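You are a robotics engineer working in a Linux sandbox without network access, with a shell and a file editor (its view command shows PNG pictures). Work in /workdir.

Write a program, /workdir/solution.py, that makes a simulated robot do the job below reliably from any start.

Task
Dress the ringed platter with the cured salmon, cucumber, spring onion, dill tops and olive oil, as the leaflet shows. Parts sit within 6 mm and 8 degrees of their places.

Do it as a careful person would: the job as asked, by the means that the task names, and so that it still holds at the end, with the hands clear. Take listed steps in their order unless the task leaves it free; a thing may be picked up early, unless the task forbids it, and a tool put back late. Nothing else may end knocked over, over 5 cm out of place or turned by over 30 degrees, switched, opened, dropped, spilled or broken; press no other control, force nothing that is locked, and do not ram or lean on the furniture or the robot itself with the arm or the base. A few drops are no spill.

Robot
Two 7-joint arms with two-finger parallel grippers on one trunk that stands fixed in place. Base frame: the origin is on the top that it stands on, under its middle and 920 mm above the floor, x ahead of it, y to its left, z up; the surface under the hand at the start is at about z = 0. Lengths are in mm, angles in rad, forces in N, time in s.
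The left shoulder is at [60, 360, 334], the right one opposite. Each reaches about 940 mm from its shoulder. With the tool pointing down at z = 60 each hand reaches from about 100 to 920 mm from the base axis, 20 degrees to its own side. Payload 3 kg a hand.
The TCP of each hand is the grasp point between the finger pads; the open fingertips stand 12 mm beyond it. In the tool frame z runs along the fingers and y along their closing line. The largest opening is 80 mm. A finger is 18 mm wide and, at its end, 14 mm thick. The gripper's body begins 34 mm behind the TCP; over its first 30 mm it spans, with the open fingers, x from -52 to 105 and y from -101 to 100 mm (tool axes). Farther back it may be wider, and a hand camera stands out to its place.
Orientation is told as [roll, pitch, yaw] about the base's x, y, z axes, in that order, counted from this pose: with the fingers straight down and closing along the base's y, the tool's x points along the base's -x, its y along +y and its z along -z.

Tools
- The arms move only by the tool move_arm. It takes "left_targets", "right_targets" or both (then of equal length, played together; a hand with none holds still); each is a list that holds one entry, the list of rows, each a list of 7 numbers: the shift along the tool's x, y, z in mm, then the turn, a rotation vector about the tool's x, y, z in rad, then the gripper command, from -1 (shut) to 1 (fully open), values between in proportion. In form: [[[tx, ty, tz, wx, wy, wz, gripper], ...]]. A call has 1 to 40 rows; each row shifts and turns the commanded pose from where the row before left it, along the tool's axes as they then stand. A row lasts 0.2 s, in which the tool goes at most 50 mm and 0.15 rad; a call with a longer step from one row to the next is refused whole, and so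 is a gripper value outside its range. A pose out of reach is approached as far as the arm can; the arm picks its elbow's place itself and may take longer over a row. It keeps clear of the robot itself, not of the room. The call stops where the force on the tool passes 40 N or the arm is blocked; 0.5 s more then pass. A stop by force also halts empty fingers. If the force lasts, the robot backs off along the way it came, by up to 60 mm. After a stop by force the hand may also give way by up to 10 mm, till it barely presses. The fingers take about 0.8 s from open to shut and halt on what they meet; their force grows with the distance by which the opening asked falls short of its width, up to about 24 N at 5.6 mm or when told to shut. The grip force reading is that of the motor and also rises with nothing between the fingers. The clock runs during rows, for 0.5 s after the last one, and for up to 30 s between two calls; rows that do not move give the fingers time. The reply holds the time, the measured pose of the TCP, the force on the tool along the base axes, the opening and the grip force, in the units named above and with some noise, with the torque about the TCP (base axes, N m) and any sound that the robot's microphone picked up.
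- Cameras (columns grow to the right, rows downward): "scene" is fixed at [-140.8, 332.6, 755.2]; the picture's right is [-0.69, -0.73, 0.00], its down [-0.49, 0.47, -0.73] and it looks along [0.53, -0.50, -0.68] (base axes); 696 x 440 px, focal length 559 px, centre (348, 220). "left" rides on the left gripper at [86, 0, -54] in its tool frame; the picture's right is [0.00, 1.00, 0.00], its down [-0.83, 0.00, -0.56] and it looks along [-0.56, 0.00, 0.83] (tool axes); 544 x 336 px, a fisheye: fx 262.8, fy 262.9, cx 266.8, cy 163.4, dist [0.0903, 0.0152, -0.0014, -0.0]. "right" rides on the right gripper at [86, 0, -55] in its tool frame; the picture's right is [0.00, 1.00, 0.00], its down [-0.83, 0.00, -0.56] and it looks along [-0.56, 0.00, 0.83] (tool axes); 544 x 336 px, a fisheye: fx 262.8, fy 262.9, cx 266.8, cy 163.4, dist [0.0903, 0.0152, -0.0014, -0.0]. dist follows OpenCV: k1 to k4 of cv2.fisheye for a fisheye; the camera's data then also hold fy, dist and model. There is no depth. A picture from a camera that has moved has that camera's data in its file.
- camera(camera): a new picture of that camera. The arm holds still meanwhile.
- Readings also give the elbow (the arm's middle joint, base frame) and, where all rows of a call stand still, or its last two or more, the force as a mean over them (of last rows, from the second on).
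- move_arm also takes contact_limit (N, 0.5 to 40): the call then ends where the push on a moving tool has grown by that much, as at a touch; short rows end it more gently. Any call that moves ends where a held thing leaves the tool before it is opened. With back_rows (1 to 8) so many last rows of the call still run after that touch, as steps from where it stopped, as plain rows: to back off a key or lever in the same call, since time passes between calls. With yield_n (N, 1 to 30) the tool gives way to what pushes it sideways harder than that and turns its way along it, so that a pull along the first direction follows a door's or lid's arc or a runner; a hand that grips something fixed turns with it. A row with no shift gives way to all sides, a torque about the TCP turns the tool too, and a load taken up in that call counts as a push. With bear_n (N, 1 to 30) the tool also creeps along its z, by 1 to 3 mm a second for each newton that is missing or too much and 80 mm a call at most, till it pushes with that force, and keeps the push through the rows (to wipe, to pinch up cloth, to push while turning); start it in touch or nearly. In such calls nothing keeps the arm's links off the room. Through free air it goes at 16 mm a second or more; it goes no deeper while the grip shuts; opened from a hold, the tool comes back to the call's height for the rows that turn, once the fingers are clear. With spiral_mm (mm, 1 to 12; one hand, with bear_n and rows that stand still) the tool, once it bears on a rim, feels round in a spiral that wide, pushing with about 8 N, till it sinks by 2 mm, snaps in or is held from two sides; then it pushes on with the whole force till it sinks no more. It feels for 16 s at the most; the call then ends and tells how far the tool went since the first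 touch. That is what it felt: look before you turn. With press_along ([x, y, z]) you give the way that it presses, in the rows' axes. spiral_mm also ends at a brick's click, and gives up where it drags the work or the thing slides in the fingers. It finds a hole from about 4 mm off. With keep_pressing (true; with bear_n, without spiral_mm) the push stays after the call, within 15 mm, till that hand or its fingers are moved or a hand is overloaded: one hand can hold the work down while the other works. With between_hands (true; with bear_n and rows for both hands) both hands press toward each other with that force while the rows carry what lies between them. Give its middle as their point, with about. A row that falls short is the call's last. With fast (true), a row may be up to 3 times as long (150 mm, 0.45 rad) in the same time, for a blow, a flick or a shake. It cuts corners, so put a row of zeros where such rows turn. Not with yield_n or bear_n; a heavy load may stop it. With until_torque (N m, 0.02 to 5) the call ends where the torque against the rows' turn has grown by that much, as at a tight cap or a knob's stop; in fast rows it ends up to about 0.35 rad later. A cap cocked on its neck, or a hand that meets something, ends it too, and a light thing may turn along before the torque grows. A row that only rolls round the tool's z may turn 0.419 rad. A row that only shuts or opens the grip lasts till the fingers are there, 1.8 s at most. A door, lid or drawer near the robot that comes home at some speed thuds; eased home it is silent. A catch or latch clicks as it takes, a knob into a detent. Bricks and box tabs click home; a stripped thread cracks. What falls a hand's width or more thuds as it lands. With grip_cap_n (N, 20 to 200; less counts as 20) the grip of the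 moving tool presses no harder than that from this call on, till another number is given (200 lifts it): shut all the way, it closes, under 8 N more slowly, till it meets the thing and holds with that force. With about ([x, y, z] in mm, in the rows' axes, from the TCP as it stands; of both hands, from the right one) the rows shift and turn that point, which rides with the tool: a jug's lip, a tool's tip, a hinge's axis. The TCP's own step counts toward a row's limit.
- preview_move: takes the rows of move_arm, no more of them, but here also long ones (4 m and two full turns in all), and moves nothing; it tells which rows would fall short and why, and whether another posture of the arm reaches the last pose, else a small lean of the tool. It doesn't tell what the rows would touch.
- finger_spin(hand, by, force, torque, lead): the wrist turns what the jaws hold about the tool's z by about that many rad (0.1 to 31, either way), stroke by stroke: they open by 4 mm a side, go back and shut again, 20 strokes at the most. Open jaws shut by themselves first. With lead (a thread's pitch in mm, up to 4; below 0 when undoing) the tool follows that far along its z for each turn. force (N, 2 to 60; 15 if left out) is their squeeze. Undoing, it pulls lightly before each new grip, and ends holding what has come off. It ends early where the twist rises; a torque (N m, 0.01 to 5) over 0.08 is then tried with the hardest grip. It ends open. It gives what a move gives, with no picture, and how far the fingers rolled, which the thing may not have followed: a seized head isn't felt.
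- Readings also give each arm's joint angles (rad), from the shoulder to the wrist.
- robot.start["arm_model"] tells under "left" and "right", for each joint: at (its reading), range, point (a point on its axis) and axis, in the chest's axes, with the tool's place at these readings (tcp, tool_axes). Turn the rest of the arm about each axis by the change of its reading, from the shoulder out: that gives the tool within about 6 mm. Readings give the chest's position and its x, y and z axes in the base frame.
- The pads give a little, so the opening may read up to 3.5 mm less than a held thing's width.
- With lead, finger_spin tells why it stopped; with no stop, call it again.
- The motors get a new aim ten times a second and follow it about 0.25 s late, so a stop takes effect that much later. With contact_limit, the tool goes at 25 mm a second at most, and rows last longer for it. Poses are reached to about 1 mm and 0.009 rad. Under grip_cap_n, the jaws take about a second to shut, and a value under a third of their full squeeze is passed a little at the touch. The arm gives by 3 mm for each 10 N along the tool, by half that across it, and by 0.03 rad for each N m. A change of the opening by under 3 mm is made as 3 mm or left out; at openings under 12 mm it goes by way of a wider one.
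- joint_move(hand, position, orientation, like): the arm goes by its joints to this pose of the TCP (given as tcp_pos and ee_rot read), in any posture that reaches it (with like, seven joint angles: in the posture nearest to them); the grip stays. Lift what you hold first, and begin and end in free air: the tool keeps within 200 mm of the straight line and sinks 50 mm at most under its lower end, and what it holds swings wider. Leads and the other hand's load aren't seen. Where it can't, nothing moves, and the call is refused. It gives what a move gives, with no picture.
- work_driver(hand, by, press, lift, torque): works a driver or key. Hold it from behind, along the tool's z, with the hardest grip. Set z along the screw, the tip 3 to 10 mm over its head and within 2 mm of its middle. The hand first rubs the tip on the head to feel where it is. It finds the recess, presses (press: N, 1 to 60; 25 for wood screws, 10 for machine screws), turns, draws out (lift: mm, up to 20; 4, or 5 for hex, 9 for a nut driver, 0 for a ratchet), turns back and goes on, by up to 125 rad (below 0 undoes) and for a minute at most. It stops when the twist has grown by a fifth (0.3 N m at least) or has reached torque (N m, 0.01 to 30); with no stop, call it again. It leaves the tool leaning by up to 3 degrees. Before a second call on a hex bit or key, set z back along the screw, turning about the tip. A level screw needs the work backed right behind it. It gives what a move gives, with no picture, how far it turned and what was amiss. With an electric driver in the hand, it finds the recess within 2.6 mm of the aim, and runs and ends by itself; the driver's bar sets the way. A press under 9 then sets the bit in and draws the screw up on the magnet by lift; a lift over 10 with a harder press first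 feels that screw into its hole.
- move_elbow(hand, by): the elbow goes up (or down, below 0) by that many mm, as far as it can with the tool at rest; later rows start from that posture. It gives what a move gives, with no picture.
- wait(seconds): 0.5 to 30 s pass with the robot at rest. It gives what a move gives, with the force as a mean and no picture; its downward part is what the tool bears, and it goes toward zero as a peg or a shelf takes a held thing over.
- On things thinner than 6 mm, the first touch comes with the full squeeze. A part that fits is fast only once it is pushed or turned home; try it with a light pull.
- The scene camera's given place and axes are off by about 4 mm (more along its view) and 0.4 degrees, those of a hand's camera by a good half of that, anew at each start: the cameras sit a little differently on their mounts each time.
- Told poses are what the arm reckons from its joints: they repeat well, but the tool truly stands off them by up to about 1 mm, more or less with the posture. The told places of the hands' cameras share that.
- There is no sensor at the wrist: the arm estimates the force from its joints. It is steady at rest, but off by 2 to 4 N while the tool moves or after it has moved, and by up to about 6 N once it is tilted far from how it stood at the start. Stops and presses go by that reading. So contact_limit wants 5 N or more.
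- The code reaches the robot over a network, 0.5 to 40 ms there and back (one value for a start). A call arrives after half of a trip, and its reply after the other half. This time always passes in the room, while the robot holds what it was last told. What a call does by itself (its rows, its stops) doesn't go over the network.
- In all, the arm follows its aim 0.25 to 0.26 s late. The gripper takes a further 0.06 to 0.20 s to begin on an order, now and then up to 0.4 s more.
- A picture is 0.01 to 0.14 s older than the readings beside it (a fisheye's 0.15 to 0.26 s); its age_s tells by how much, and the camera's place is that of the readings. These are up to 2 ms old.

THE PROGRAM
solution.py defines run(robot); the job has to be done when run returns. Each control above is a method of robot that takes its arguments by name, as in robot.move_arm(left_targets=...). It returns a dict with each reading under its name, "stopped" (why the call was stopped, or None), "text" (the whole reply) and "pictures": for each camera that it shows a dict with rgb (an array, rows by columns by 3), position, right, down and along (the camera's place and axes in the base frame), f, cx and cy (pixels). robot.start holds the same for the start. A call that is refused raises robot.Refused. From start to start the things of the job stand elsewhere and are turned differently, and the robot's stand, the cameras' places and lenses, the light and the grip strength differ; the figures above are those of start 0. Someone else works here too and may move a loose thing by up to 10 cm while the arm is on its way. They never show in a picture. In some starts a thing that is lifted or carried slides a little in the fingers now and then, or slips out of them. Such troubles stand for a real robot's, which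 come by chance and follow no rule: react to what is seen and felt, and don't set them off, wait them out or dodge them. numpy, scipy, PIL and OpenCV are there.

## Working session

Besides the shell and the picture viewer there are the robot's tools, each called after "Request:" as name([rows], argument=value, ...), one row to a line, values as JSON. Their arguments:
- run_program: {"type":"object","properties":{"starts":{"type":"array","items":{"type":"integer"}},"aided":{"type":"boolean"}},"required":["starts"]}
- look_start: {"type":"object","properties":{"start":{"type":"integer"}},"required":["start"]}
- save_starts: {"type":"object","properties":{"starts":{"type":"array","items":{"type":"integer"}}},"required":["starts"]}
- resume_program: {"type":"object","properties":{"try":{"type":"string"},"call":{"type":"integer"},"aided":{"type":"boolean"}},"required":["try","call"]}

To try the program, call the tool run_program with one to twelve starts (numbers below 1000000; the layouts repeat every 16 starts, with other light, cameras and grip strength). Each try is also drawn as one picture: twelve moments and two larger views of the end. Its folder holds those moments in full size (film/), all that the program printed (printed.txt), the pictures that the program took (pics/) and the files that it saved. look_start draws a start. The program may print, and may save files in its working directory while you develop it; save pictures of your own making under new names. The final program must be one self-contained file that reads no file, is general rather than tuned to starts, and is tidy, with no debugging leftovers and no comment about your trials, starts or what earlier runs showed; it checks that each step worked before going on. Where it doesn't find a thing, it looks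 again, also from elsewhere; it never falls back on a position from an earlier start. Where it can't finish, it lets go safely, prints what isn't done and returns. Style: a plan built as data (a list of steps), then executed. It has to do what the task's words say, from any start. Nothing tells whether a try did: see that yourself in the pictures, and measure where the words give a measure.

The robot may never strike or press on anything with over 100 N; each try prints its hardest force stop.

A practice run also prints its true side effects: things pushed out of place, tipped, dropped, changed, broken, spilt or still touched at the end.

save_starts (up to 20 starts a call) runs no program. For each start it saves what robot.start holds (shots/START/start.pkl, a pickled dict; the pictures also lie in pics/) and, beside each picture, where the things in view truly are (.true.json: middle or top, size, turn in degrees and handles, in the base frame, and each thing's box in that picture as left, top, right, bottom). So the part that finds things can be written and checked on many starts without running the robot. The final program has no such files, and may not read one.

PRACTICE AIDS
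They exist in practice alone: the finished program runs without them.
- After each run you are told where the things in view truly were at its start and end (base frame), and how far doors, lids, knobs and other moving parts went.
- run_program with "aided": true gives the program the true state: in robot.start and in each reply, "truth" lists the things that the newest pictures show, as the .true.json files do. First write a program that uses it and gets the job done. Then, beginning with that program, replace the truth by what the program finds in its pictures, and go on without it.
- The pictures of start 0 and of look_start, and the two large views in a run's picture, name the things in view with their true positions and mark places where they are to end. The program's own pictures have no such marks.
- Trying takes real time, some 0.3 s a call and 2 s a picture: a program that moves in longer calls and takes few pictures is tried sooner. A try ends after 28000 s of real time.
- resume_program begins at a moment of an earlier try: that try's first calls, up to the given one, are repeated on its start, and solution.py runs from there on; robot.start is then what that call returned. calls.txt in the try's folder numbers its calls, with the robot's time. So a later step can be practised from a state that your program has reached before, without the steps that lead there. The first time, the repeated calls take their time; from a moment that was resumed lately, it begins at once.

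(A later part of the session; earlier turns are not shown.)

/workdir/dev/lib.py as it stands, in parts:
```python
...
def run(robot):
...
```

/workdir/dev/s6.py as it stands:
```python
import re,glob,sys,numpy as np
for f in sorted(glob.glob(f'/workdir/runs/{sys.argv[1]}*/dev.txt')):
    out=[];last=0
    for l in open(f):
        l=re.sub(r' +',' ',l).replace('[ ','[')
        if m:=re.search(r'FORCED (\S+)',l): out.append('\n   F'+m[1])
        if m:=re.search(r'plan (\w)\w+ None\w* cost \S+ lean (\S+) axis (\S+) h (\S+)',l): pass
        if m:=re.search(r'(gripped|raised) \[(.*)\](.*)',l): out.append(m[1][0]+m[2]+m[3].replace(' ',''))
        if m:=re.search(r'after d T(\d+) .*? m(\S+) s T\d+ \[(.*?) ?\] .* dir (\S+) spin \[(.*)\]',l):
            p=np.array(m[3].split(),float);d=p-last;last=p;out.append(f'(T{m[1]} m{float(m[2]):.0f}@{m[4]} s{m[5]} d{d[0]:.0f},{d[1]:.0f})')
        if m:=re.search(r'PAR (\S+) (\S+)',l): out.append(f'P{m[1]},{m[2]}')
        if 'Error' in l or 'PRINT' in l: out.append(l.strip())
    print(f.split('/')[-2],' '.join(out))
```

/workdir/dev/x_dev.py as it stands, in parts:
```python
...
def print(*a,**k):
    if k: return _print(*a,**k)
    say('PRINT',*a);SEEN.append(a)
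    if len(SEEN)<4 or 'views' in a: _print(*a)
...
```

Request:
run_program(starts=[202,203,204,205,206,207,208,209,211,213], aided=true)

```text
start 202: the program ran to its end; ended at 1547 s after 1115 calls; force stops 0; side effects: none; picture: runs/065_start202/film.png
truly, at the start (base frame, mm): ringed platter middle [350.0, -120.0, 7.0], turned -90.0 degrees; cucumber cup middle [269.0, 145.0, 21.0], turned 144.0 degrees; salmon roll middle [500.0, -215.0, 15.0], turned -93.0 degrees; dill top middle [624.0, 143.0, 6.0], turned -67.0 degrees; cucumber ribbon curl middle [348.0, 132.0, 14.0], turned 114.0 degrees; spring onion brush middle [506.0, 143.0, 37.0], turned -88.0 degrees; cucumber cup middle [168.0, 8.0, 18.0], turned 116.0 degrees; salmon roll middle [354.0, -317.0, 23.0], turned 174.0 degrees; dill top middle [418.0, 125.0, 6.0], turned 13.0 degrees; cucumber ribbon curl middle [516.0, -99.0, 14.0], turned 142.0 degrees; spring onion brush middle [509.0, 79.0, 37.0], turned -88.0 degrees; cucumber cup middle [186.0, -146.0, 13.0], turned -37.0 degrees; salmon roll middle [490.0, -288.0, 15.0], turned -11.0 degrees; dill top middle [403.0, 64.0, 6.0], turned -83.0 degrees; cucumber ribbon curl middle [271.0, 55.0, 22.0], turned 34.0 degrees; spring onion brush middle [511.0, 15.0, 37.0], turned -88.0 degrees
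truly, at the end (base frame, mm): ringed platter middle [350.0, -120.0, 7.0], turned -90.0 degrees; cucumber cup middle [269.0, 145.0, 21.0], turned 144.0 degrees; salmon roll middle [500.0, -215.0, 15.0], turned -93.0 degrees; dill top middle [624.0, 143.0, 6.0], turned -67.0 degrees; cucumber ribbon curl middle [348.0, 132.0, 14.0], turned 114.0 degrees; spring onion brush middle [506.0, 143.0, 37.0], turned -88.0 degrees; cucumber cup middle [168.0, 8.0, 18.0], turned 116.0 degrees; salmon roll middle [312.0, -180.0, 33.0], turned 149.0 degrees; dill top middle [418.0, 125.0, 6.0], turned 13.0 degrees; cucumber ribbon curl middle [516.0, -99.0, 14.0], turned 142.0 degrees; spring onion brush middle [509.0, 79.0, 37.0], turned -88.0 degrees; cucumber cup middle [313.0, -179.0, 22.0], turned -111.0 degrees; salmon roll middle [490.0, -288.0, 15.0], turned -11.0 degrees; dill top middle [307.0, -182.0, 54.0], turned -131.0 degrees; cucumber ribbon curl middle [271.0, 55.0, 22.0], turned 34.0 degrees; spring onion brush middle [511.0, 15.0, 37.0], turned -88.0 degrees
133 views 1489 s

start 203: the program ran to its end; ended at 1528 s after 1092 calls; force stops 0; side effects: none; picture: runs/065_start203/film.png
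truly, at the start (base frame, mm): ringed platter middle [350.0, -220.0, 7.0], turned -90.0 degrees; cucumber cup middle [196.0, 31.0, 21.0], turned -169.0 degrees; salmon roll middle [350.0, -542.0, 14.0], turned 3.0 degrees; dill top middle [573.0, 15.0, 6.0], turned 115.0 degrees; cucumber ribbon curl middle [353.0, 33.0, 14.0], turned -81.0 degrees; spring onion brush middle [495.0, 38.0, 37.0], turned -90.0 degrees; cucumber cup middle [276.0, 9.0, 21.0], turned 79.0 degrees; salmon roll middle [171.0, -457.0, 15.0], turned 14.0 degrees; dill top middle [440.0, -62.0, 6.0], turned 118.0 degrees; cucumber ribbon curl middle [200.0, -157.0, 14.0], turned 91.0 degrees; spring onion brush middle [495.0, -26.0, 37.0], turned -90.0 degrees; cucumber cup middle [362.0, -41.0, 13.0], turned 128.0 degrees; salmon roll middle [462.0, -452.0, 15.0], turned -171.0 degrees; dill top middle [423.0, 42.0, 6.0], turned 20.0 degrees; cucumber ribbon curl middle [273.0, -69.0, 22.0], turned 50.0 degrees; spring onion brush middle [495.0, -90.0, 37.0], turned -90.0 degrees
truly, at the end (base frame, mm): ringed platter middle [350.0, -220.0, 7.0], turned -90.0 degrees; cucumber cup middle [196.0, 31.0, 21.0], turned -169.0 degrees; salmon roll middle [350.0, -542.0, 14.0], turned 3.0 degrees; dill top middle [573.0, 15.0, 6.0], turned 115.0 degrees; cucumber ribbon curl middle [353.0, 33.0, 14.0], turned -81.0 degrees; spring onion brush middle [495.0, 38.0, 37.0], turned -90.0 degrees; cucumber cup middle [276.0, 9.0, 21.0], turned 79.0 degrees; salmon roll middle [171.0, -457.0, 15.0], turned 14.0 degrees; dill top middle [312.0, -169.0, 54.0], turned -123.0 degrees; cucumber ribbon curl middle [200.0, -157.0, 14.0], turned 91.0 degrees; spring onion brush middle [495.0, -26.0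, 37.0], turned -90.0 degrees; cucumber cup middle [316.0, -165.0, 22.0], turned 120.0 degrees; salmon roll middle [315.0, -166.0, 33.0], turned -123.0 degrees; dill top middle [423.0, 42.0, 6.0], turned 20.0 degrees; cucumber ribbon curl middle [273.0, -69.0, 22.0], turned 50.0 degrees; spring onion brush middle [495.0, -90.0, 37.0], turned -90.0 degrees
135 views 1482 s

start 204: the program ran to its end; ended at 1561 s after 1177 calls; force stops 0; side effects: none; picture: runs/065_start204/film.png
truly, at the start (base frame, mm): ringed platter middle [350.0, -120.0, 7.0], turned -90.0 degrees; cucumber cup middle [200.0, 109.0, 21.0], turned -49.0 degrees; salmon roll middle [507.0, -299.0, 15.0], turned 121.0 degrees; dill top middle [516.0, 167.0, 6.0], turned 99.0 degrees; cucumber ribbon curl middle [380.0, 63.0, 14.0], turned -10.0 degrees; spring onion brush middle [462.0, 175.0, 37.0], turned -93.0 degrees; cucumber cup middle [173.0, -143.0, 13.0], turned -145.0 degrees; salmon roll middle [171.0, -268.0, 15.0], turned -4.0 degrees; dill top middle [516.0, -126.0, 6.0], turned 144.0 degrees; cucumber ribbon curl middle [299.0, 79.0, 22.0], turned 3.0 degrees; spring onion brush middle [458.0, 111.0, 37.0], turned -93.0 degrees; cucumber cup middle [287.0, 150.0, 21.0], turned 56.0 degrees; salmon roll middle [412.0, -271.0, 23.0], turned 45.0 degrees; dill top middle [384.0, 148.0, 6.0], turned -38.0 degrees; cucumber ribbon curl middle [189.0, -61.0, 14.0], turned 24.0 degrees; spring onion brush middle [455.0, 47.0, 37.0], turned -93.0 degrees
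truly, at the end (base frame, mm): ringed platter middle [350.0, -120.0, 7.0], turned -90.0 degrees; cucumber cup middle [200.0, 109.0, 21.0], turned -49.0 degrees; salmon roll middle [507.0, -299.0, 15.0], turned 121.0 degrees; dill top middle [516.0, 167.0, 6.0], turned 99.0 degrees; cucumber ribbon curl middle [380.0, 63.0, 14.0], turned -10.0 degrees; spring onion brush middle [462.0, 175.0, 37.0], turned -93.0 degrees; cucumber cup middle [173.0, -143.0, 13.0], turned -145.0 degrees; salmon roll middle [171.0, -268.0, 15.0], turned -4.0 degrees; dill top middle [407.0, -117.0, 54.0], turned -155.0 degrees; cucumber ribbon curl middle [299.0, 79.0, 22.0], turned 3.0 degrees; spring onion brush middle [458.0, 111.0, 37.0], turned -93.0 degrees; cucumber cup middle [415.0, -119.0, 22.0], turned 32.0 degrees; salmon roll middle [413.0, -119.0, 33.0], turned 77.0 degrees; dill top middle [384.0, 148.0, 6.0], turned -38.0 degrees; cucumber ribbon curl middle [189.0, -61.0, 14.0], turned 24.0 degrees; spring onion brush middle [455.0, 47.0, 37.0], turned -93.0 degrees
135 views 1496 s

start 205: the program ran to its end; ended at 1570 s after 1174 calls; force stops 0; side effects: none; picture: runs/065_start205/film.png
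truly, at the start (base frame, mm): ringed platter middle [350.0, -120.0, 7.0], turned -90.0 degrees; cucumber cup middle [212.0, 159.0, 21.0], turned -90.0 degrees; salmon roll middle [183.0, -313.0, 23.0], turned -119.0 degrees; dill top middle [596.0, 86.0, 6.0], turned 79.0 degrees; cucumber ribbon curl middle [420.0, 134.0, 14.0], turned 51.0 degrees; spring onion brush middle [495.0, 138.0, 37.0], turned -90.0 degrees; cucumber cup middle [212.0, 95.0, 21.0], turned -65.0 degrees; salmon roll middle [426.0, -305.0, 15.0], turned 102.0 degrees; dill top middle [339.0, 148.0, 6.0], turned 43.0 degrees; cucumber ribbon curl middle [394.0, 53.0, 14.0], turned -173.0 degrees; spring onion brush middle [495.0, 74.0, 37.0], turned -90.0 degrees; cucumber cup middle [189.0, -72.0, 13.0], turned -80.0 degrees; salmon roll middle [512.0, -102.0, 15.0], turned 33.0 degrees; dill top middle [612.0, 193.0, 6.0], turned 138.0 degrees; cucumber ribbon curl middle [320.0, 43.0, 18.0], turned -99.0 degrees; spring onion brush middle [495.0, 10.0, 37.0], turned -90.0 degrees
truly, at the end (base frame, mm): ringed platter middle [350.0, -120.0, 7.0], turned -90.0 degrees; cucumber cup middle [212.0, 159.0, 21.0], turned -90.0 degrees; salmon roll middle [183.0, -313.0, 23.0], turned -119.0 degrees; dill top middle [410.0, -127.0, 54.0], turned -115.0 degrees; cucumber ribbon curl middle [420.0, 134.0, 14.0], turned 51.0 degrees; spring onion brush middle [495.0, 138.0, 37.0], turned -90.0 degrees; cucumber cup middle [212.0, 95.0, 21.0], turned -65.0 degrees; salmon roll middle [426.0, -305.0, 15.0], turned 102.0 degrees; dill top middle [339.0, 148.0, 6.0], turned 43.0 degrees; cucumber ribbon curl middle [394.0, 53.0, 14.0], turned -173.0 degrees; spring onion brush middle [495.0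, 74.0, 37.0], turned -90.0 degrees; cucumber cup middle [416.0, -122.0, 22.0], turned -160.0 degrees; salmon roll middle [415.0, -124.0, 33.0], turned 49.0 degrees; dill top middle [612.0, 193.0, 6.0], turned 138.0 degrees; cucumber ribbon curl middle [320.0, 43.0, 18.0], turned -99.0 degrees; spring onion brush middle [495.0, 10.0, 37.0], turned -90.0 degrees
137 views 1465 s

start 206: the program ran to its end; ended at 1568 s after 1138 calls; force stops 0; side effects: none; picture: runs/065_start206/film.png
truly, at the start (base frame, mm): ringed platter middle [350.0, -170.0, 7.0], turned -90.0 degrees; cucumber cup middle [212.0, 109.0, 21.0], turned -90.0 degrees; salmon roll middle [171.0, -335.0, 15.0], turned 32.0 degrees; dill top middle [537.0, 42.0, 6.0], turned -31.0 degrees; cucumber ribbon curl middle [273.0, 109.0, 22.0], turned -90.0 degrees; spring onion brush middle [495.0, 88.0, 37.0], turned -90.0 degrees; cucumber cup middle [176.0, -6.0, 21.0], turned 72.0 degrees; salmon roll middle [180.0, -445.0, 15.0], turned 158.0 degrees; dill top middle [680.0, 84.0, 6.0], turned -67.0 degrees; cucumber ribbon curl middle [321.0, 10.0, 18.0], turned -15.0 degrees; spring onion brush middle [495.0, 24.0, 37.0], turned -90.0 degrees; cucumber cup middle [411.0, 39.0, 13.0], turned -31.0 degrees; salmon roll middle [360.0, -433.0, 23.0], turned -172.0 degrees; dill top middle [454.0, 135.0, 6.0], turned 173.0 degrees; cucumber ribbon curl middle [178.0, -157.0, 14.0], turned -107.0 degrees; spring onion brush middle [495.0, -40.0, 37.0], turned -90.0 degrees
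truly, at the end (base frame, mm): ringed platter middle [350.0, -170.0, 7.0], turned -90.0 degrees; cucumber cup middle [212.0, 109.0, 21.0], turned -90.0 degrees; salmon roll middle [312.0, -232.0, 33.0], turned -96.0 degrees; dill top middle [537.0, 42.0, 6.0], turned -31.0 degrees; cucumber ribbon curl middle [273.0, 109.0, 22.0], turned -90.0 degrees; spring onion brush middle [495.0, 88.0, 37.0], turned -90.0 degrees; cucumber cup middle [124.0, 35.0, 13.0], turned 62.0 degrees; salmon roll middle [180.0, -445.0, 15.0], turned 158.0 degrees; cucumber ribbon curl middle [321.0, 10.0, 18.0], turned -15.0 degrees; spring onion brush middle [495.0, 24.0, 37.0], turned -90.0 degrees; cucumber cup middle [313.0, -231.0, 22.0], turned 120.0 degrees; salmon roll middle [360.0, -433.0, 23.0], turned -172.0 degrees; dill top middle [312.0, -232.0, 54.0], turned -126.0 degrees; cucumber ribbon curl middle [178.0, -157.0, 14.0], turned -107.0 degrees; spring onion brush middle [495.0, -40.0, 37.0], turned -90.0 degrees; olive oil dish middle [512.0, -130.0, 14.0], turned 172.0 degrees
the cucumber cup on ring 5: the cucumber cup is not where it was
the dill top on ring 5: no hand can take the dill top where it is
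144 views 1489 s

start 207: the program ran to its end; ended at 1553 s after 1105 calls; force stops 0; side effects: none; picture: runs/065_start207/film.png
truly, at the start (base frame, mm): ringed platter middle [350.0, -120.0, 7.0], turned -90.0 degrees; cucumber cup middle [212.0, 159.0, 21.0], turned -90.0 degrees; salmon roll middle [489.0, -283.0, 15.0], turned -1.0 degrees; dill top middle [593.0, 116.0, 6.0], turned 75.0 degrees; cucumber ribbon curl middle [280.0, 130.0, 22.0], turned -177.0 degrees; spring onion brush middle [498.0, 138.0, 37.0], turned -89.0 degrees; cucumber cup middle [386.0, 153.0, 13.0], turned 90.0 degrees; salmon roll middle [260.0, -343.0, 23.0], turned -169.0 degrees; dill top middle [397.0, 70.0, 6.0], turned 69.0 degrees; cucumber ribbon curl middle [180.0, -173.0, 14.0], turned 61.0 degrees; spring onion brush middle [499.0, 74.0, 37.0], turned -89.0 degrees; cucumber cup middle [187.0, 45.0, 21.0], turned 44.0 degrees; salmon roll middle [444.0, -300.0, 15.0], turned 175.0 degrees; dill top middle [525.0, -221.0, 6.0], turned -118.0 degrees; cucumber ribbon curl middle [312.0, 47.0, 20.0], turned -11.0 degrees; spring onion brush middle [501.0, 10.0, 37.0], turned -89.0 degrees
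truly, at the end (base frame, mm): ringed platter middle [350.0, -120.0, 7.0], turned -90.0 degrees; cucumber cup middle [212.0, 159.0, 21.0], turned -90.0 degrees; salmon roll middle [489.0, -283.0, 15.0], turned -1.0 degrees; dill top middle [593.0, 116.0, 6.0], turned 75.0 degrees; cucumber ribbon curl middle [280.0, 130.0, 22.0], turned -177.0 degrees; spring onion brush middle [498.0, 138.0, 37.0], turned -89.0 degrees; cucumber cup middle [386.0, 153.0, 13.0], turned 90.0 degrees; salmon roll middle [260.0, -343.0, 23.0], turned -169.0 degrees; dill top middle [307.0, -61.0, 54.0], turned -174.0 degrees; cucumber ribbon curl middle [180.0, -173.0, 14.0], turned 61.0 degrees; spring onion brush middle [499.0, 74.0, 37.0], turned -89.0 degrees; cucumber cup middle [313.0, -61.0, 22.0], turned 65.0 degrees; salmon roll middle [311.0, -61.0, 33.0], turned -173.0 degrees; dill top middle [525.0, -221.0, 6.0], turned -118.0 degrees; cucumber ribbon curl middle [312.0, 47.0, 20.0], turned -11.0 degrees; spring onion brush middle [501.0, 10.0, 37.0], turned -89.0 degrees
136 views 1468 s

start 208: the program ran to its end; ended at 1515 s after 1151 calls; force stops 0; side effects: none; picture: runs/065_start208/film.png
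truly, at the start (base frame, mm): ringed platter middle [350.0, -220.0, 7.0], turned -90.0 degrees; cucumber cup middle [212.0, 59.0, 21.0], turned -90.0 degrees; salmon roll middle [254.0, -463.0, 23.0], turned -114.0 degrees; dill top middle [574.0, 72.0, 6.0], turned 127.0 degrees; cucumber ribbon curl middle [411.0, 10.0, 14.0], turned 14.0 degrees; spring onion brush middle [495.0, 38.0, 37.0], turned -90.0 degrees; cucumber cup middle [322.0, -66.0, 17.0], turned -176.0 degrees; salmon roll middle [186.0, -335.0, 14.0], turned 8.0 degrees; dill top middle [501.0, -139.0, 6.0], turned 79.0 degrees; cucumber ribbon curl middle [193.0, -112.0, 19.0], turned 158.0 degrees; spring onion brush middle [495.0, -26.0, 37.0], turned -90.0 degrees; cucumber cup middle [181.0, -247.0, 13.0], turned 95.0 degrees; salmon roll middle [469.0, -391.0, 15.0], turned 18.0 degrees; dill top middle [493.0, -328.0, 6.0], turned 35.0 degrees; cucumber ribbon curl middle [345.0, -1.0, 14.0], turned 5.0 degrees; spring onion brush middle [495.0, -90.0, 37.0], turned -90.0 degrees
truly, at the end (base frame, mm): ringed platter middle [350.0, -220.0, 7.0], turned -90.0 degrees; cucumber cup middle [212.0, 59.0, 21.0], turned -90.0 degrees; salmon roll middle [254.0, -463.0, 23.0], turned -114.0 degrees; dill top middle [574.0, 72.0, 6.0], turned 127.0 degrees; cucumber ribbon curl middle [411.0, 10.0, 14.0], turned 14.0 degrees; spring onion brush middle [495.0, 38.0, 37.0], turned -90.0 degrees; cucumber cup middle [315.0, -164.0, 22.0], turned 175.0 degrees; salmon roll middle [314.0, -165.0, 33.0], turned 175.0 degrees; dill top middle [309.0, -169.0, 53.0], turned -108.0 degrees; cucumber ribbon curl middle [193.0, -112.0, 19.0], turned 158.0 degrees; spring onion brush middle [495.0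, -26.0, 37.0], turned -90.0 degrees; cucumber cup middle [181.0, -247.0, 13.0], turned 95.0 degrees; salmon roll middle [469.0, -391.0, 15.0], turned 18.0 degrees; dill top middle [493.0, -328.0, 6.0], turned 35.0 degrees; cucumber ribbon curl middle [345.0, -1.0, 14.0], turned 5.0 degrees; spring onion brush middle [495.0, -90.0, 37.0], turned -90.0 degrees
134 views 1452 s

start 209: the program ran to its end; ended at 1608 s after 1151 calls; force stops 0; side effects: none; picture: runs/065_start209/film.png
truly, at the start (base frame, mm): ringed platter middle [350.0, -120.0, 7.0], turned -90.0 degrees; cucumber cup middle [175.0, -95.0, 13.0], turned -100.0 degrees; salmon roll middle [248.0, -438.0, 15.0], turned 76.0 degrees; dill top middle [548.0, 189.0, 6.0], turned 168.0 degrees; cucumber ribbon curl middle [273.0, 159.0, 22.0], turned -90.0 degrees; spring onion brush middle [495.0, 138.0, 37.0], turned -90.0 degrees; cucumber cup middle [190.0, 149.0, 21.0], turned -101.0 degrees; salmon roll middle [203.0, -200.0, 15.0], turned -179.0 degrees; dill top middle [393.0, 139.0, 6.0], turned 6.0 degrees; cucumber ribbon curl middle [337.0, 94.0, 14.0], turned -174.0 degrees; spring onion brush middle [495.0, 74.0, 37.0], turned -90.0 degrees; cucumber cup middle [420.0, 41.0, 13.0], turned -56.0 degrees; salmon roll middle [242.0, -323.0, 23.0], turned -83.0 degrees; dill top middle [512.0, -203.0, 6.0], turned -102.0 degrees; cucumber ribbon curl middle [378.0, -281.0, 22.0], turned 80.0 degrees; spring onion brush middle [495.0, 10.0, 37.0], turned -90.0 degrees
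truly, at the end (base frame, mm): ringed platter middle [350.0, -120.0, 7.0], turned -90.0 degrees; cucumber cup middle [175.0, -95.0, 13.0], turned -100.0 degrees; salmon roll middle [248.0, -438.0, 15.0], turned 76.0 degrees; dill top middle [548.0, 189.0, 6.0], turned 168.0 degrees; cucumber ribbon curl middle [273.0, 159.0, 22.0], turned -90.0 degrees; spring onion brush middle [495.0, 138.0, 37.0], turned -90.0 degrees; salmon roll middle [413.0, -119.0, 33.0], turned -151.0 degrees; dill top middle [393.0, 139.0, 6.0], turned 6.0 degrees; cucumber ribbon curl middle [337.0, 94.0, 14.0], turned -174.0 degrees; spring onion brush middle [495.0, 74.0, 37.0], turned -90.0 degrees; cucumber cup middle [415.0, -119.0, 22.0], turned -67.0 degrees; salmon roll middle [242.0, -323.0, 23.0], turned -83.0 degrees; dill top middle [410.0, -115.0, 54.0], turned 174.0 degrees; cucumber ribbon curl middle [378.0, -281.0, 22.0], turned 80.0 degrees; spring onion brush middle [495.0, 10.0, 37.0], turned -90.0 degrees; olive oil dish middle [447.0, -310.0, 14.0], turned 7.0 degrees
145 views 1493 s

start 211: the program ran to its end; ended at 1522 s after 1108 calls; force stops 0; side effects: none; picture: runs/065_start211/film.png
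truly, at the start (base frame, mm): ringed platter middle [346.0, -125.0, 7.0], turned -90.0 degrees; cucumber cup middle [424.0, 61.0, 13.0], turned 153.0 degrees; salmon roll middle [481.0, -317.0, 15.0], turned -171.0 degrees; dill top middle [588.0, 167.0, 6.0], turned -166.0 degrees; cucumber ribbon curl middle [432.0, 153.0, 14.0], turned -95.0 degrees; spring onion brush middle [495.0, 138.0, 37.0], turned -90.0 degrees; cucumber cup middle [212.0, 95.0, 21.0], turned -65.0 degrees; salmon roll middle [235.0, -407.0, 23.0], turned 20.0 degrees; dill top middle [359.0, 98.0, 6.0], turned -152.0 degrees; cucumber ribbon curl middle [313.0, 158.0, 19.0], turned -178.0 degrees; spring onion brush middle [495.0, 74.0, 37.0], turned -90.0 degrees; cucumber cup middle [212.0, 31.0, 21.0], turned -40.0 degrees; salmon roll middle [316.0, -367.0, 23.0], turned -130.0 degrees; dill top middle [356.0, 30.0, 6.0], turned -147.0 degrees; cucumber ribbon curl middle [175.0, -90.0, 14.0], turned -85.0 degrees; spring onion brush middle [495.0, 10.0, 37.0], turned -90.0 degrees
truly, at the end (base frame, mm): ringed platter middle [346.0, -125.0, 7.0], turned -90.0 degrees; cucumber cup middle [424.0, 61.0, 13.0], turned 153.0 degrees; salmon roll middle [481.0, -317.0, 15.0], turned -171.0 degrees; dill top middle [588.0, 167.0, 6.0], turned -166.0 degrees; cucumber ribbon curl middle [432.0, 153.0, 14.0], turned -95.0 degrees; spring onion brush middle [495.0, 138.0, 37.0], turned -90.0 degrees; cucumber cup middle [212.0, 95.0, 21.0], turned -65.0 degrees; salmon roll middle [235.0, -407.0, 23.0], turned 20.0 degrees; dill top middle [359.0, 98.0, 6.0], turned -152.0 degrees; cucumber ribbon curl middle [313.0, 158.0, 19.0], turned -178.0 degrees; spring onion brush middle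 [495.0, 74.0, 37.0], turned -90.0 degrees; cucumber cup middle [310.0, -66.0, 22.0], turned -75.0 degrees; salmon roll middle [307.0, -67.0, 33.0], turned 15.0 degrees; dill top middle [307.0, -66.0, 54.0], turned -153.0 degrees; cucumber ribbon curl middle [175.0, -90.0, 14.0], turned -85.0 degrees; spring onion brush middle [495.0, 10.0, 37.0], turned -90.0 degrees
the salmon roll on ring 3: it has slipped out of the fingers
144 views 1446 s

start 213: the program ran to its end; ended at 1546 s after 1133 calls; force stops 0; side effects: none; picture: runs/065_start213/film.png
truly, at the start (base frame, mm): ringed platter middle [350.0, -120.0, 7.0], turned -90.0 degrees; cucumber cup middle [363.0, 144.0, 13.0], turned 175.0 degrees; salmon roll middle [179.0, -99.0, 15.0], turned 8.0 degrees; dill top middle [428.0, 150.0, 6.0], turned -105.0 degrees; cucumber ribbon curl middle [409.0, 71.0, 14.0], turned 41.0 degrees; spring onion brush middle [495.0, 138.0, 37.0], turned -90.0 degrees; cucumber cup middle [191.0, 129.0, 21.0], turned 127.0 degrees; salmon roll middle [176.0, -186.0, 15.0], turned -40.0 degrees; dill top middle [591.0, 118.0, 6.0], turned 120.0 degrees; cucumber ribbon curl middle [273.0, 95.0, 22.0], turned -20.0 degrees; spring onion brush middle [495.0, 74.0, 37.0], turned -90.0 degrees; cucumber cup middle [212.0, 31.0, 21.0], turned -40.0 degrees; salmon roll middle [514.0, -208.0, 15.0], turned 169.0 degrees; dill top middle [443.0, -309.0, 6.0], turned -94.0 degrees; cucumber ribbon curl middle [273.0, 31.0, 22.0], turned 50.0 degrees; spring onion brush middle [495.0, 10.0, 37.0], turned -90.0 degrees
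truly, at the end (base frame, mm): ringed platter middle [350.0, -120.0, 7.0], turned -90.0 degrees; cucumber cup middle [363.0, 144.0, 13.0], turned 175.0 degrees; salmon roll middle [312.0, -63.0, 33.0], turned 40.0 degrees; dill top middle [306.0, -65.0, 54.0], turned -124.0 degrees; cucumber ribbon curl middle [409.0, 71.0, 14.0], turned 41.0 degrees; spring onion brush middle [495.0, 138.0, 37.0], turned -90.0 degrees; cucumber cup middle [191.0, 129.0, 21.0], turned 127.0 degrees; salmon roll middle [176.0, -186.0, 15.0], turned -40.0 degrees; dill top middle [591.0, 118.0, 6.0], turned 120.0 degrees; cucumber ribbon curl middle [273.0, 95.0, 22.0], turned -20.0 degrees; spring onion brush middle [495.0, 74.0, 37.0], turned -90.0 degrees; cucumber cup middle [313.0, -62.0, 22.0], turned -69.0 degrees; salmon roll middle [514.0, -208.0, 15.0], turned 169.0 degrees; dill top middle [443.0, -309.0, 6.0], turned -94.0 degrees; cucumber ribbon curl middle [273.0, 31.0, 22.0], turned 50.0 degrees; spring onion brush middle [495.0, 10.0, 37.0], turned -90.0 degrees
139 views 1449 s
```

```bash
cd /workdir/dev; cat > s7.py <<'E'
import re,subprocess,sys,numpy as np,collections
t=subprocess.run(['python3','s6.py',sys.argv[1]],capture_output=True,text=True).stdout
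S=r'\(T(\d+) m(\S+)@(\S+) s(\S+) d(\S+),(\S+)\)'
G=collections.defaultdict(list)
for m in re.finditer(r'(?='+S+r'\s+(Fnone )?P(\S+) g\d+ r(\d+)F\S+ '+S+')',t):
    a=abs(int(m[3]));k='none' if m[7] else 'fwd' if a<50 else 'side' if a<110 else 'back'
    G[m[8],k].append([float(x) for x in m.groups()[8:]])
for k in sorted(G):
    v=np.array(G[k]);print(k,'drift',v[:,5:].mean(0).round(1),' '.join(f'r{r:.0f}T{T:.0f}'+(f'@{d:.0f}m{m:.0f}' if T>5 or m>6 else '') for r,T,m,d,*_ in v))
print('first',re.findall(r'start\d+ .*?\((T\d+ m\S+)',t))
E
python3 s7.py 065
```

```text
('1,0.4', 'back') drift [0.3 0.3] r1T1 r2T3@-60m7 r5T5
('1,0.4', 'fwd') drift [ 0.  -0.4] r5T6@38m4 r4T4 r2T2 r2T6@7m6 r3T6@-11m7 r9T9@77m8 r3T4 r5T6@13m7 r4T7@128m8 r4T9@123m9 r4T8@122m8 r4T5@102m8 r6T6@36m3 r5T5
('1,0.4', 'none') drift [0.7 0.1] r0T1 r1T2 r2T4 r1T2 r4T8@94m9 r2T7@47m5 r2T3
('1,0.4', 'side') drift [0.2 0.2] r1T1 r0T3 r1T1 r3T5
('1,1.4', 'back') drift [0.9 0.7] r3T3 r4T3 r1T2 r4T4 r2T1 r4T5 r4T6@0m4
('1,1.4', 'fwd') drift [0.5 0.1] r3T6@126m7 r5T6@-2m7 r7T6@7m5 r0T2 r3T3 r3T4 r2T2 r4T4
('1,1.4', 'none') drift [1.1 0.6] r3T8@135m9 r5T6@-17m7 r3T5 r3T4 r2T4 r3T3 r3T5 r3T7@99m9 r1T3
('1,1.4', 'side') drift [1.1 0.9] r8T8@-19m7 r1T3 r2T4 r1T2 r7T8@1m6 r2T2 r1T2 r2T8@114m9 r2T3
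('3,0.4', 'back') drift [0.2 0. ] r4T4 r4T4 r4T4 r3T3
('3,0.4', 'fwd') drift [ 0.1 -0.1] r5T5 r4T4@87m7 r2T3 r3T4 r3T7@50m7 r8T9@18m6 r4T5 r6T6@-3m6 r5T5 r6T6@13m3 r6T7@83m9
('3,0.4', 'none') drift [0.8 0. ] r5T6@-5m8 r1T4 r3T9@152m9 r0T2 r2T6@92m6 r7T7@-4m2 r5T6@26m3 r1T2 r2T9@136m9
('3,0.4', 'side') drift [0.5 0.5] r5T6@-18m5 r8T8@-12m9 r0T1 r1T2 r4T5 r6T6@19m7 r7T8@-33m3 r3T6@115m9
('3,1.4', 'back') drift [0.6 0. ] r4T5 r3T4 r4T3 r4T9@154m9 r5T7@141m7 r4T6@114m9 r3T6@137m9
('3,1.4', 'fwd') drift [0.  0.1] r8T9@-11m7 r6T8@-12m9 r4T4 r3T7@20m6 r5T4@100m8 r4T6@50m7 r8T8@15m6 r9T9@23m7 r9T8@3m6 r9T9@-25m8 r5T5@-16m8 r9T8@34m5 r8T9@-6m6 r8T9@-16m5 r6T7@135m9
('3,1.4', 'none') drift [ 0.1 -0.1] r8T9@7m6 r3T4@-1m7 r3T3 r2T3 r4T5 r5T5 r4T7@124m9 r2T3 r2T6@128m9
('3,1.4', 'side') drift [ 0.6 -0.1] r5T7@88m7 r7T9@6m7 r8T8@103m8 r4T8@85m8 r5T7@56m4 r9T8@14m8 r6T6@11m4 r8T9@-14m7 r5T5@96m9 r6T7@-2m4
first ['T4 m3@-3', 'T6 m4@42', 'T1 m6@0', 'T5 m7@9', 'T6 m8@70', 'T3 m5@-22', 'T4 m1@-38', 'T2 m4@-11', 'T3 m2@45', 'T2 m2@25']
```

```bash
cd /workdir/dev; cat > s8.py <<'E'
import re,subprocess,sys,numpy as np,collections
S=r'\(T(\d+) m(\S+)@(\S+) s(\S+) d(\S+),(\S+)\)'
for run in sys.argv[1:]:
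  t=subprocess.run(['python3','s6.py',run],capture_output=True,text=True).stdout
  v=np.array([[float(x) for x in m.groups()] for m in re.finditer(r'(?='+S+r'\s+(?:Fnone )?(?:P\S+ )?g(\d+) r(\d+)F(\S+) '+S+')',t)])
  T0,m0,d0,s0,_,_,g,r,F,T,m,d,s,_,_=v.T
  for lo,hi in((-180,-100),(-100,-50),(-50,-15),(-15,20),(20,60),(60,110),(110,181)):
    k=(d0>=lo)&(d0<hi)&(T0>=7);print(run,lo,hi,k.sum(),'T0 %.1f m0 %.1f g-T0 %.1f r %.1f T %.1f'%(T0[k].mean(),m0[k].mean(),(g-T0)[k].mean(),r[k].mean(),T[k].mean()),'dir',np.sort(d[k]).astype(int))
  for lo,hi in((0,2),(2,3),(3,4.5),(4.5,20)):
    k=(F>=lo)&(F<hi);print('  F',lo,hi,k.sum(),'r %.1f T %.1f side %.2f'%(r[k].mean(),T[k].mean(),(d[k]>70).mean()))
  for lo,hi in((-50,-6),(-6,6),(6,15),(15,50)):
    k=(s0>=lo)&(s0<hi);k.any() and print('  spin',lo,hi,k.sum(),'r %.1f T %.1f side %.2f'%(r[k].mean(),T[k].mean(),(d[k]>70).mean()),'dspin',(s-s0)[k].mean().round(1))
E
python3 s8.py 063 065 2>&1 | grep -v Warn; python3 s6.py 065 | grep -A9 "start20[69]" | cut -c1-250
```

```text
063 -180 -100 3 T0 8.7 m0 6.7 g-T0 -0.3 r 4.7 T 4.7 dir [ 4 70 71]
063 -100 -50 6 T0 9.0 m0 7.2 g-T0 -1.2 r 3.0 T 3.8 dir [ 0  4 18 25 68 78]
063 -50 -15 9 T0 8.9 m0 5.1 g-T0 -0.3 r 2.1 T 2.8 dir [-4 -3  3  3  9 17 23 41 44]
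063 -15 20 10 T0 8.2 m0 5.7 g-T0 0.8 r 2.4 T 3.5 dir [-7 -1 -1  7 19 23 29 31 42 88]
063 20 60 17 T0 8.8 m0 6.2 g-T0 0.8 r 2.4 T 3.8 dir [-10   8   9  11  12  16  17  29  29  36  42  44  49  55  84 114 121]
063 60 110 15 T0 8.3 m0 7.0 g-T0 0.9 r 2.8 T 3.5 dir [-33 -17  -1   0   5   7  14  19  22  28  31  33  34  36 117]
063 110 181 11 T0 8.7 m0 7.1 g-T0 -0.3 r 3.1 T 4.3 dir [-30 -22  -1   7  17  20  25  25  58  59  84]
  F 0 2 11 r 2.0 T 3.0 side 0.00
  F 2 3 15 r 3.5 T 4.2 side 0.13
  F 3 4.5 25 r 2.4 T 3.5 side 0.12
  F 4.5 20 20 r 2.9 T 3.9 side 0.15
  spin -50 -6 1 r 1.0 T 4.0 side 0.00 dspin 6.0
  spin -6 6 62 r 2.8 T 3.6 side 0.10 dspin 0.7
  spin 6 15 7 r 2.1 T 4.1 side 0.29 dspin -7.1
  spin 15 50 1 r 3.0 T 4.0 side 0.00 dspin -15.0
065 -180 -100 9 T0 8.8 m0 8.1 g-T0 -0.2 r 4.6 T 5.2 dir [-60 -55 -18   1  16  39  65 103 137]
065 -100 -50 7 T0 8.9 m0 8.6 g-T0 0.0 r 3.9 T 4.7 dir [-34 -28 -12  -5   0  11  88]
065 -50 -15 11 T0 8.7 m0 7.0 g-T0 0.1 r 4.7 T 5.6 dir [-31 -12 -11 -11  -2   4  10  13  36  87 135]
065 -15 20 25 T0 8.4 m0 6.6 g-T0 0.0 r 5.2 T 6.1 dir [-47 -34 -16 -16 -11 -11  -9  -8  -6  -3   7   9  13  15  18  23  28  34
  38  77 100 102 122 123 126]
065 20 60 15 T0 8.4 m0 6.8 g-T0 -0.7 r 5.0 T 6.1 dir [-49 -34 -26 -25 -23 -14   3   7   8  14  20  50  50  83 128]
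065 60 110 18 T0 8.4 m0 8.6 g-T0 0.3 r 3.5 T 5.1 dir [-44 -33 -19 -13 -10  -7  -7  -2   2   6  19  26  35  56  85  96 114 115]
065 110 181 14 T0 8.1 m0 8.4 g-T0 0.3 r 3.4 T 4.1 dir [-32 -28 -16 -15 -12   0  16  16  28  97 114 114 141 154]
  F 0 2 17 r 5.5 T 6.8 side 0.06
  F 2 3 38 r 4.8 T 5.7 side 0.18
  F 3 4.5 35 r 3.3 T 4.8 side 0.23
  F 4.5 20 44 r 3.3 T 4.7 side 0.32
  spin -50 -6 11 r 4.1 T 5.3 side 0.27 dspin -0.4
  spin -6 6 84 r 3.6 T 5.0 side 0.21 dspin 0.9
  spin 6 15 30 r 4.5 T 5.7 side 0.23 dspin -0.2
  spin 15 50 9 r 6.1 T 7.1 side 0.22 dspin -2.1
065_start206 144 v26 PRINT the cucumber cup on ring 5: the cucumber cup is not where it was 354 v56 PRINT the dill top on ring 5: no hand can take the dill top where it is (T6 m8@70 s0 d-0,0) 
   F120 (T9 m9@85 s-3 d0,0) P3,0.4 g9 r0F5.2 (T1 m1@-10 s-5 d1,1) 
   F-60 (T9 m8@-49 s6 d-0,-1) P3,0.4 g9 r3F6.0 (T4 m5@4 s6 d0,0) 
   Fnone P3,0.4 g4 r1F5.4 (T4 m4@-21 s2 d2,1) 
   F180 (T8 m7@157 s1 d0,-0) P1,1.4 g9 r1F4.6 (T2 m3@-16 s0 d1,1) 
   F120 (T8 m9@94 s4 d-0,0) P1,0.4 g9 r1F4.6 (T1 m1@2 s3 d0,0) 
   F0 (T8 m6@16 s3 d0,-0) P1,0.4 g8 r4F4.9 (T9 m9@123 s5 d0,0) P1,0.4 g9 r1F2.2 (T1 m4@28 s6 d0,0) 
   F0 (T9 m7@19 s0 d0,-0) P1,0.4 g9 r4F2.5 (T8 m8@122 s2 d0,0) P1,1.4 g9 r4F4.6 (T4 m6@97 s3 d0,1) 
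   Fnone P1,0.4 g7 r2F5.2 (T4 m5@11 s-4 d0,-0) 
   Fnone P1,0.4 g4 r1F2.9 (T2 m4@19 s1 d-0,0) 
--
065_start209 (T2 m4@-11 s-1 d-2,-1) 
   Fnone P3,0.4 g2 r0F3.0 (T2 m4@-10 s6 d2,-0) 
   F60 (T9 m6@52 s1 d-1,1) P3,1.4 g7 r8F2.4 (T9 m7@-14 s1 d1,-0) P1,1.4 g9 r3F4.6 (T3 m4@-34 s0 d0,-1) 
   F-60 (T9 m9@-51 s-8 d-1,0) P1,1.4 g9 r2F4.4 (T2 m4@0 s-10 d2,0) 
   F60 (T9 m6@48 s-3 d0,0) P3,0.4 g7 r4F4.3 (T5 m3@8 s-2 d0,0) 
   Fnone P1,0.4 g5 r2F4.7 (T7 m5@47 s1 d2,0) P1,1.4 g6 r3F4.4 (T4 m4@-26 s0 d1,-1) 
   Fnone P1,1.4 g4 r1F4.5 (T3 m3@-8 s-2 d1,0) 
   F0 (T8 m7@2 s-2 d-1,1) P3,0.4 g8 r6F2.1 (T6 m6@-3 s-3 d0,0) 
   F60 (T9 m8@32 s-4 d0,0) P3,1.4 g9 r9F3.0 (T9 m8@-25 s-4 d0,0) P1,1.4 g9 r2F4.1 (T2 m5@-31 s-4 d1,2) 
   F0 (T8 m8@-11 s-1 d0,-0) P3,0.4 g8 r5F2.8 (T5 m6@-9 s-2 d-1,-0) 
```

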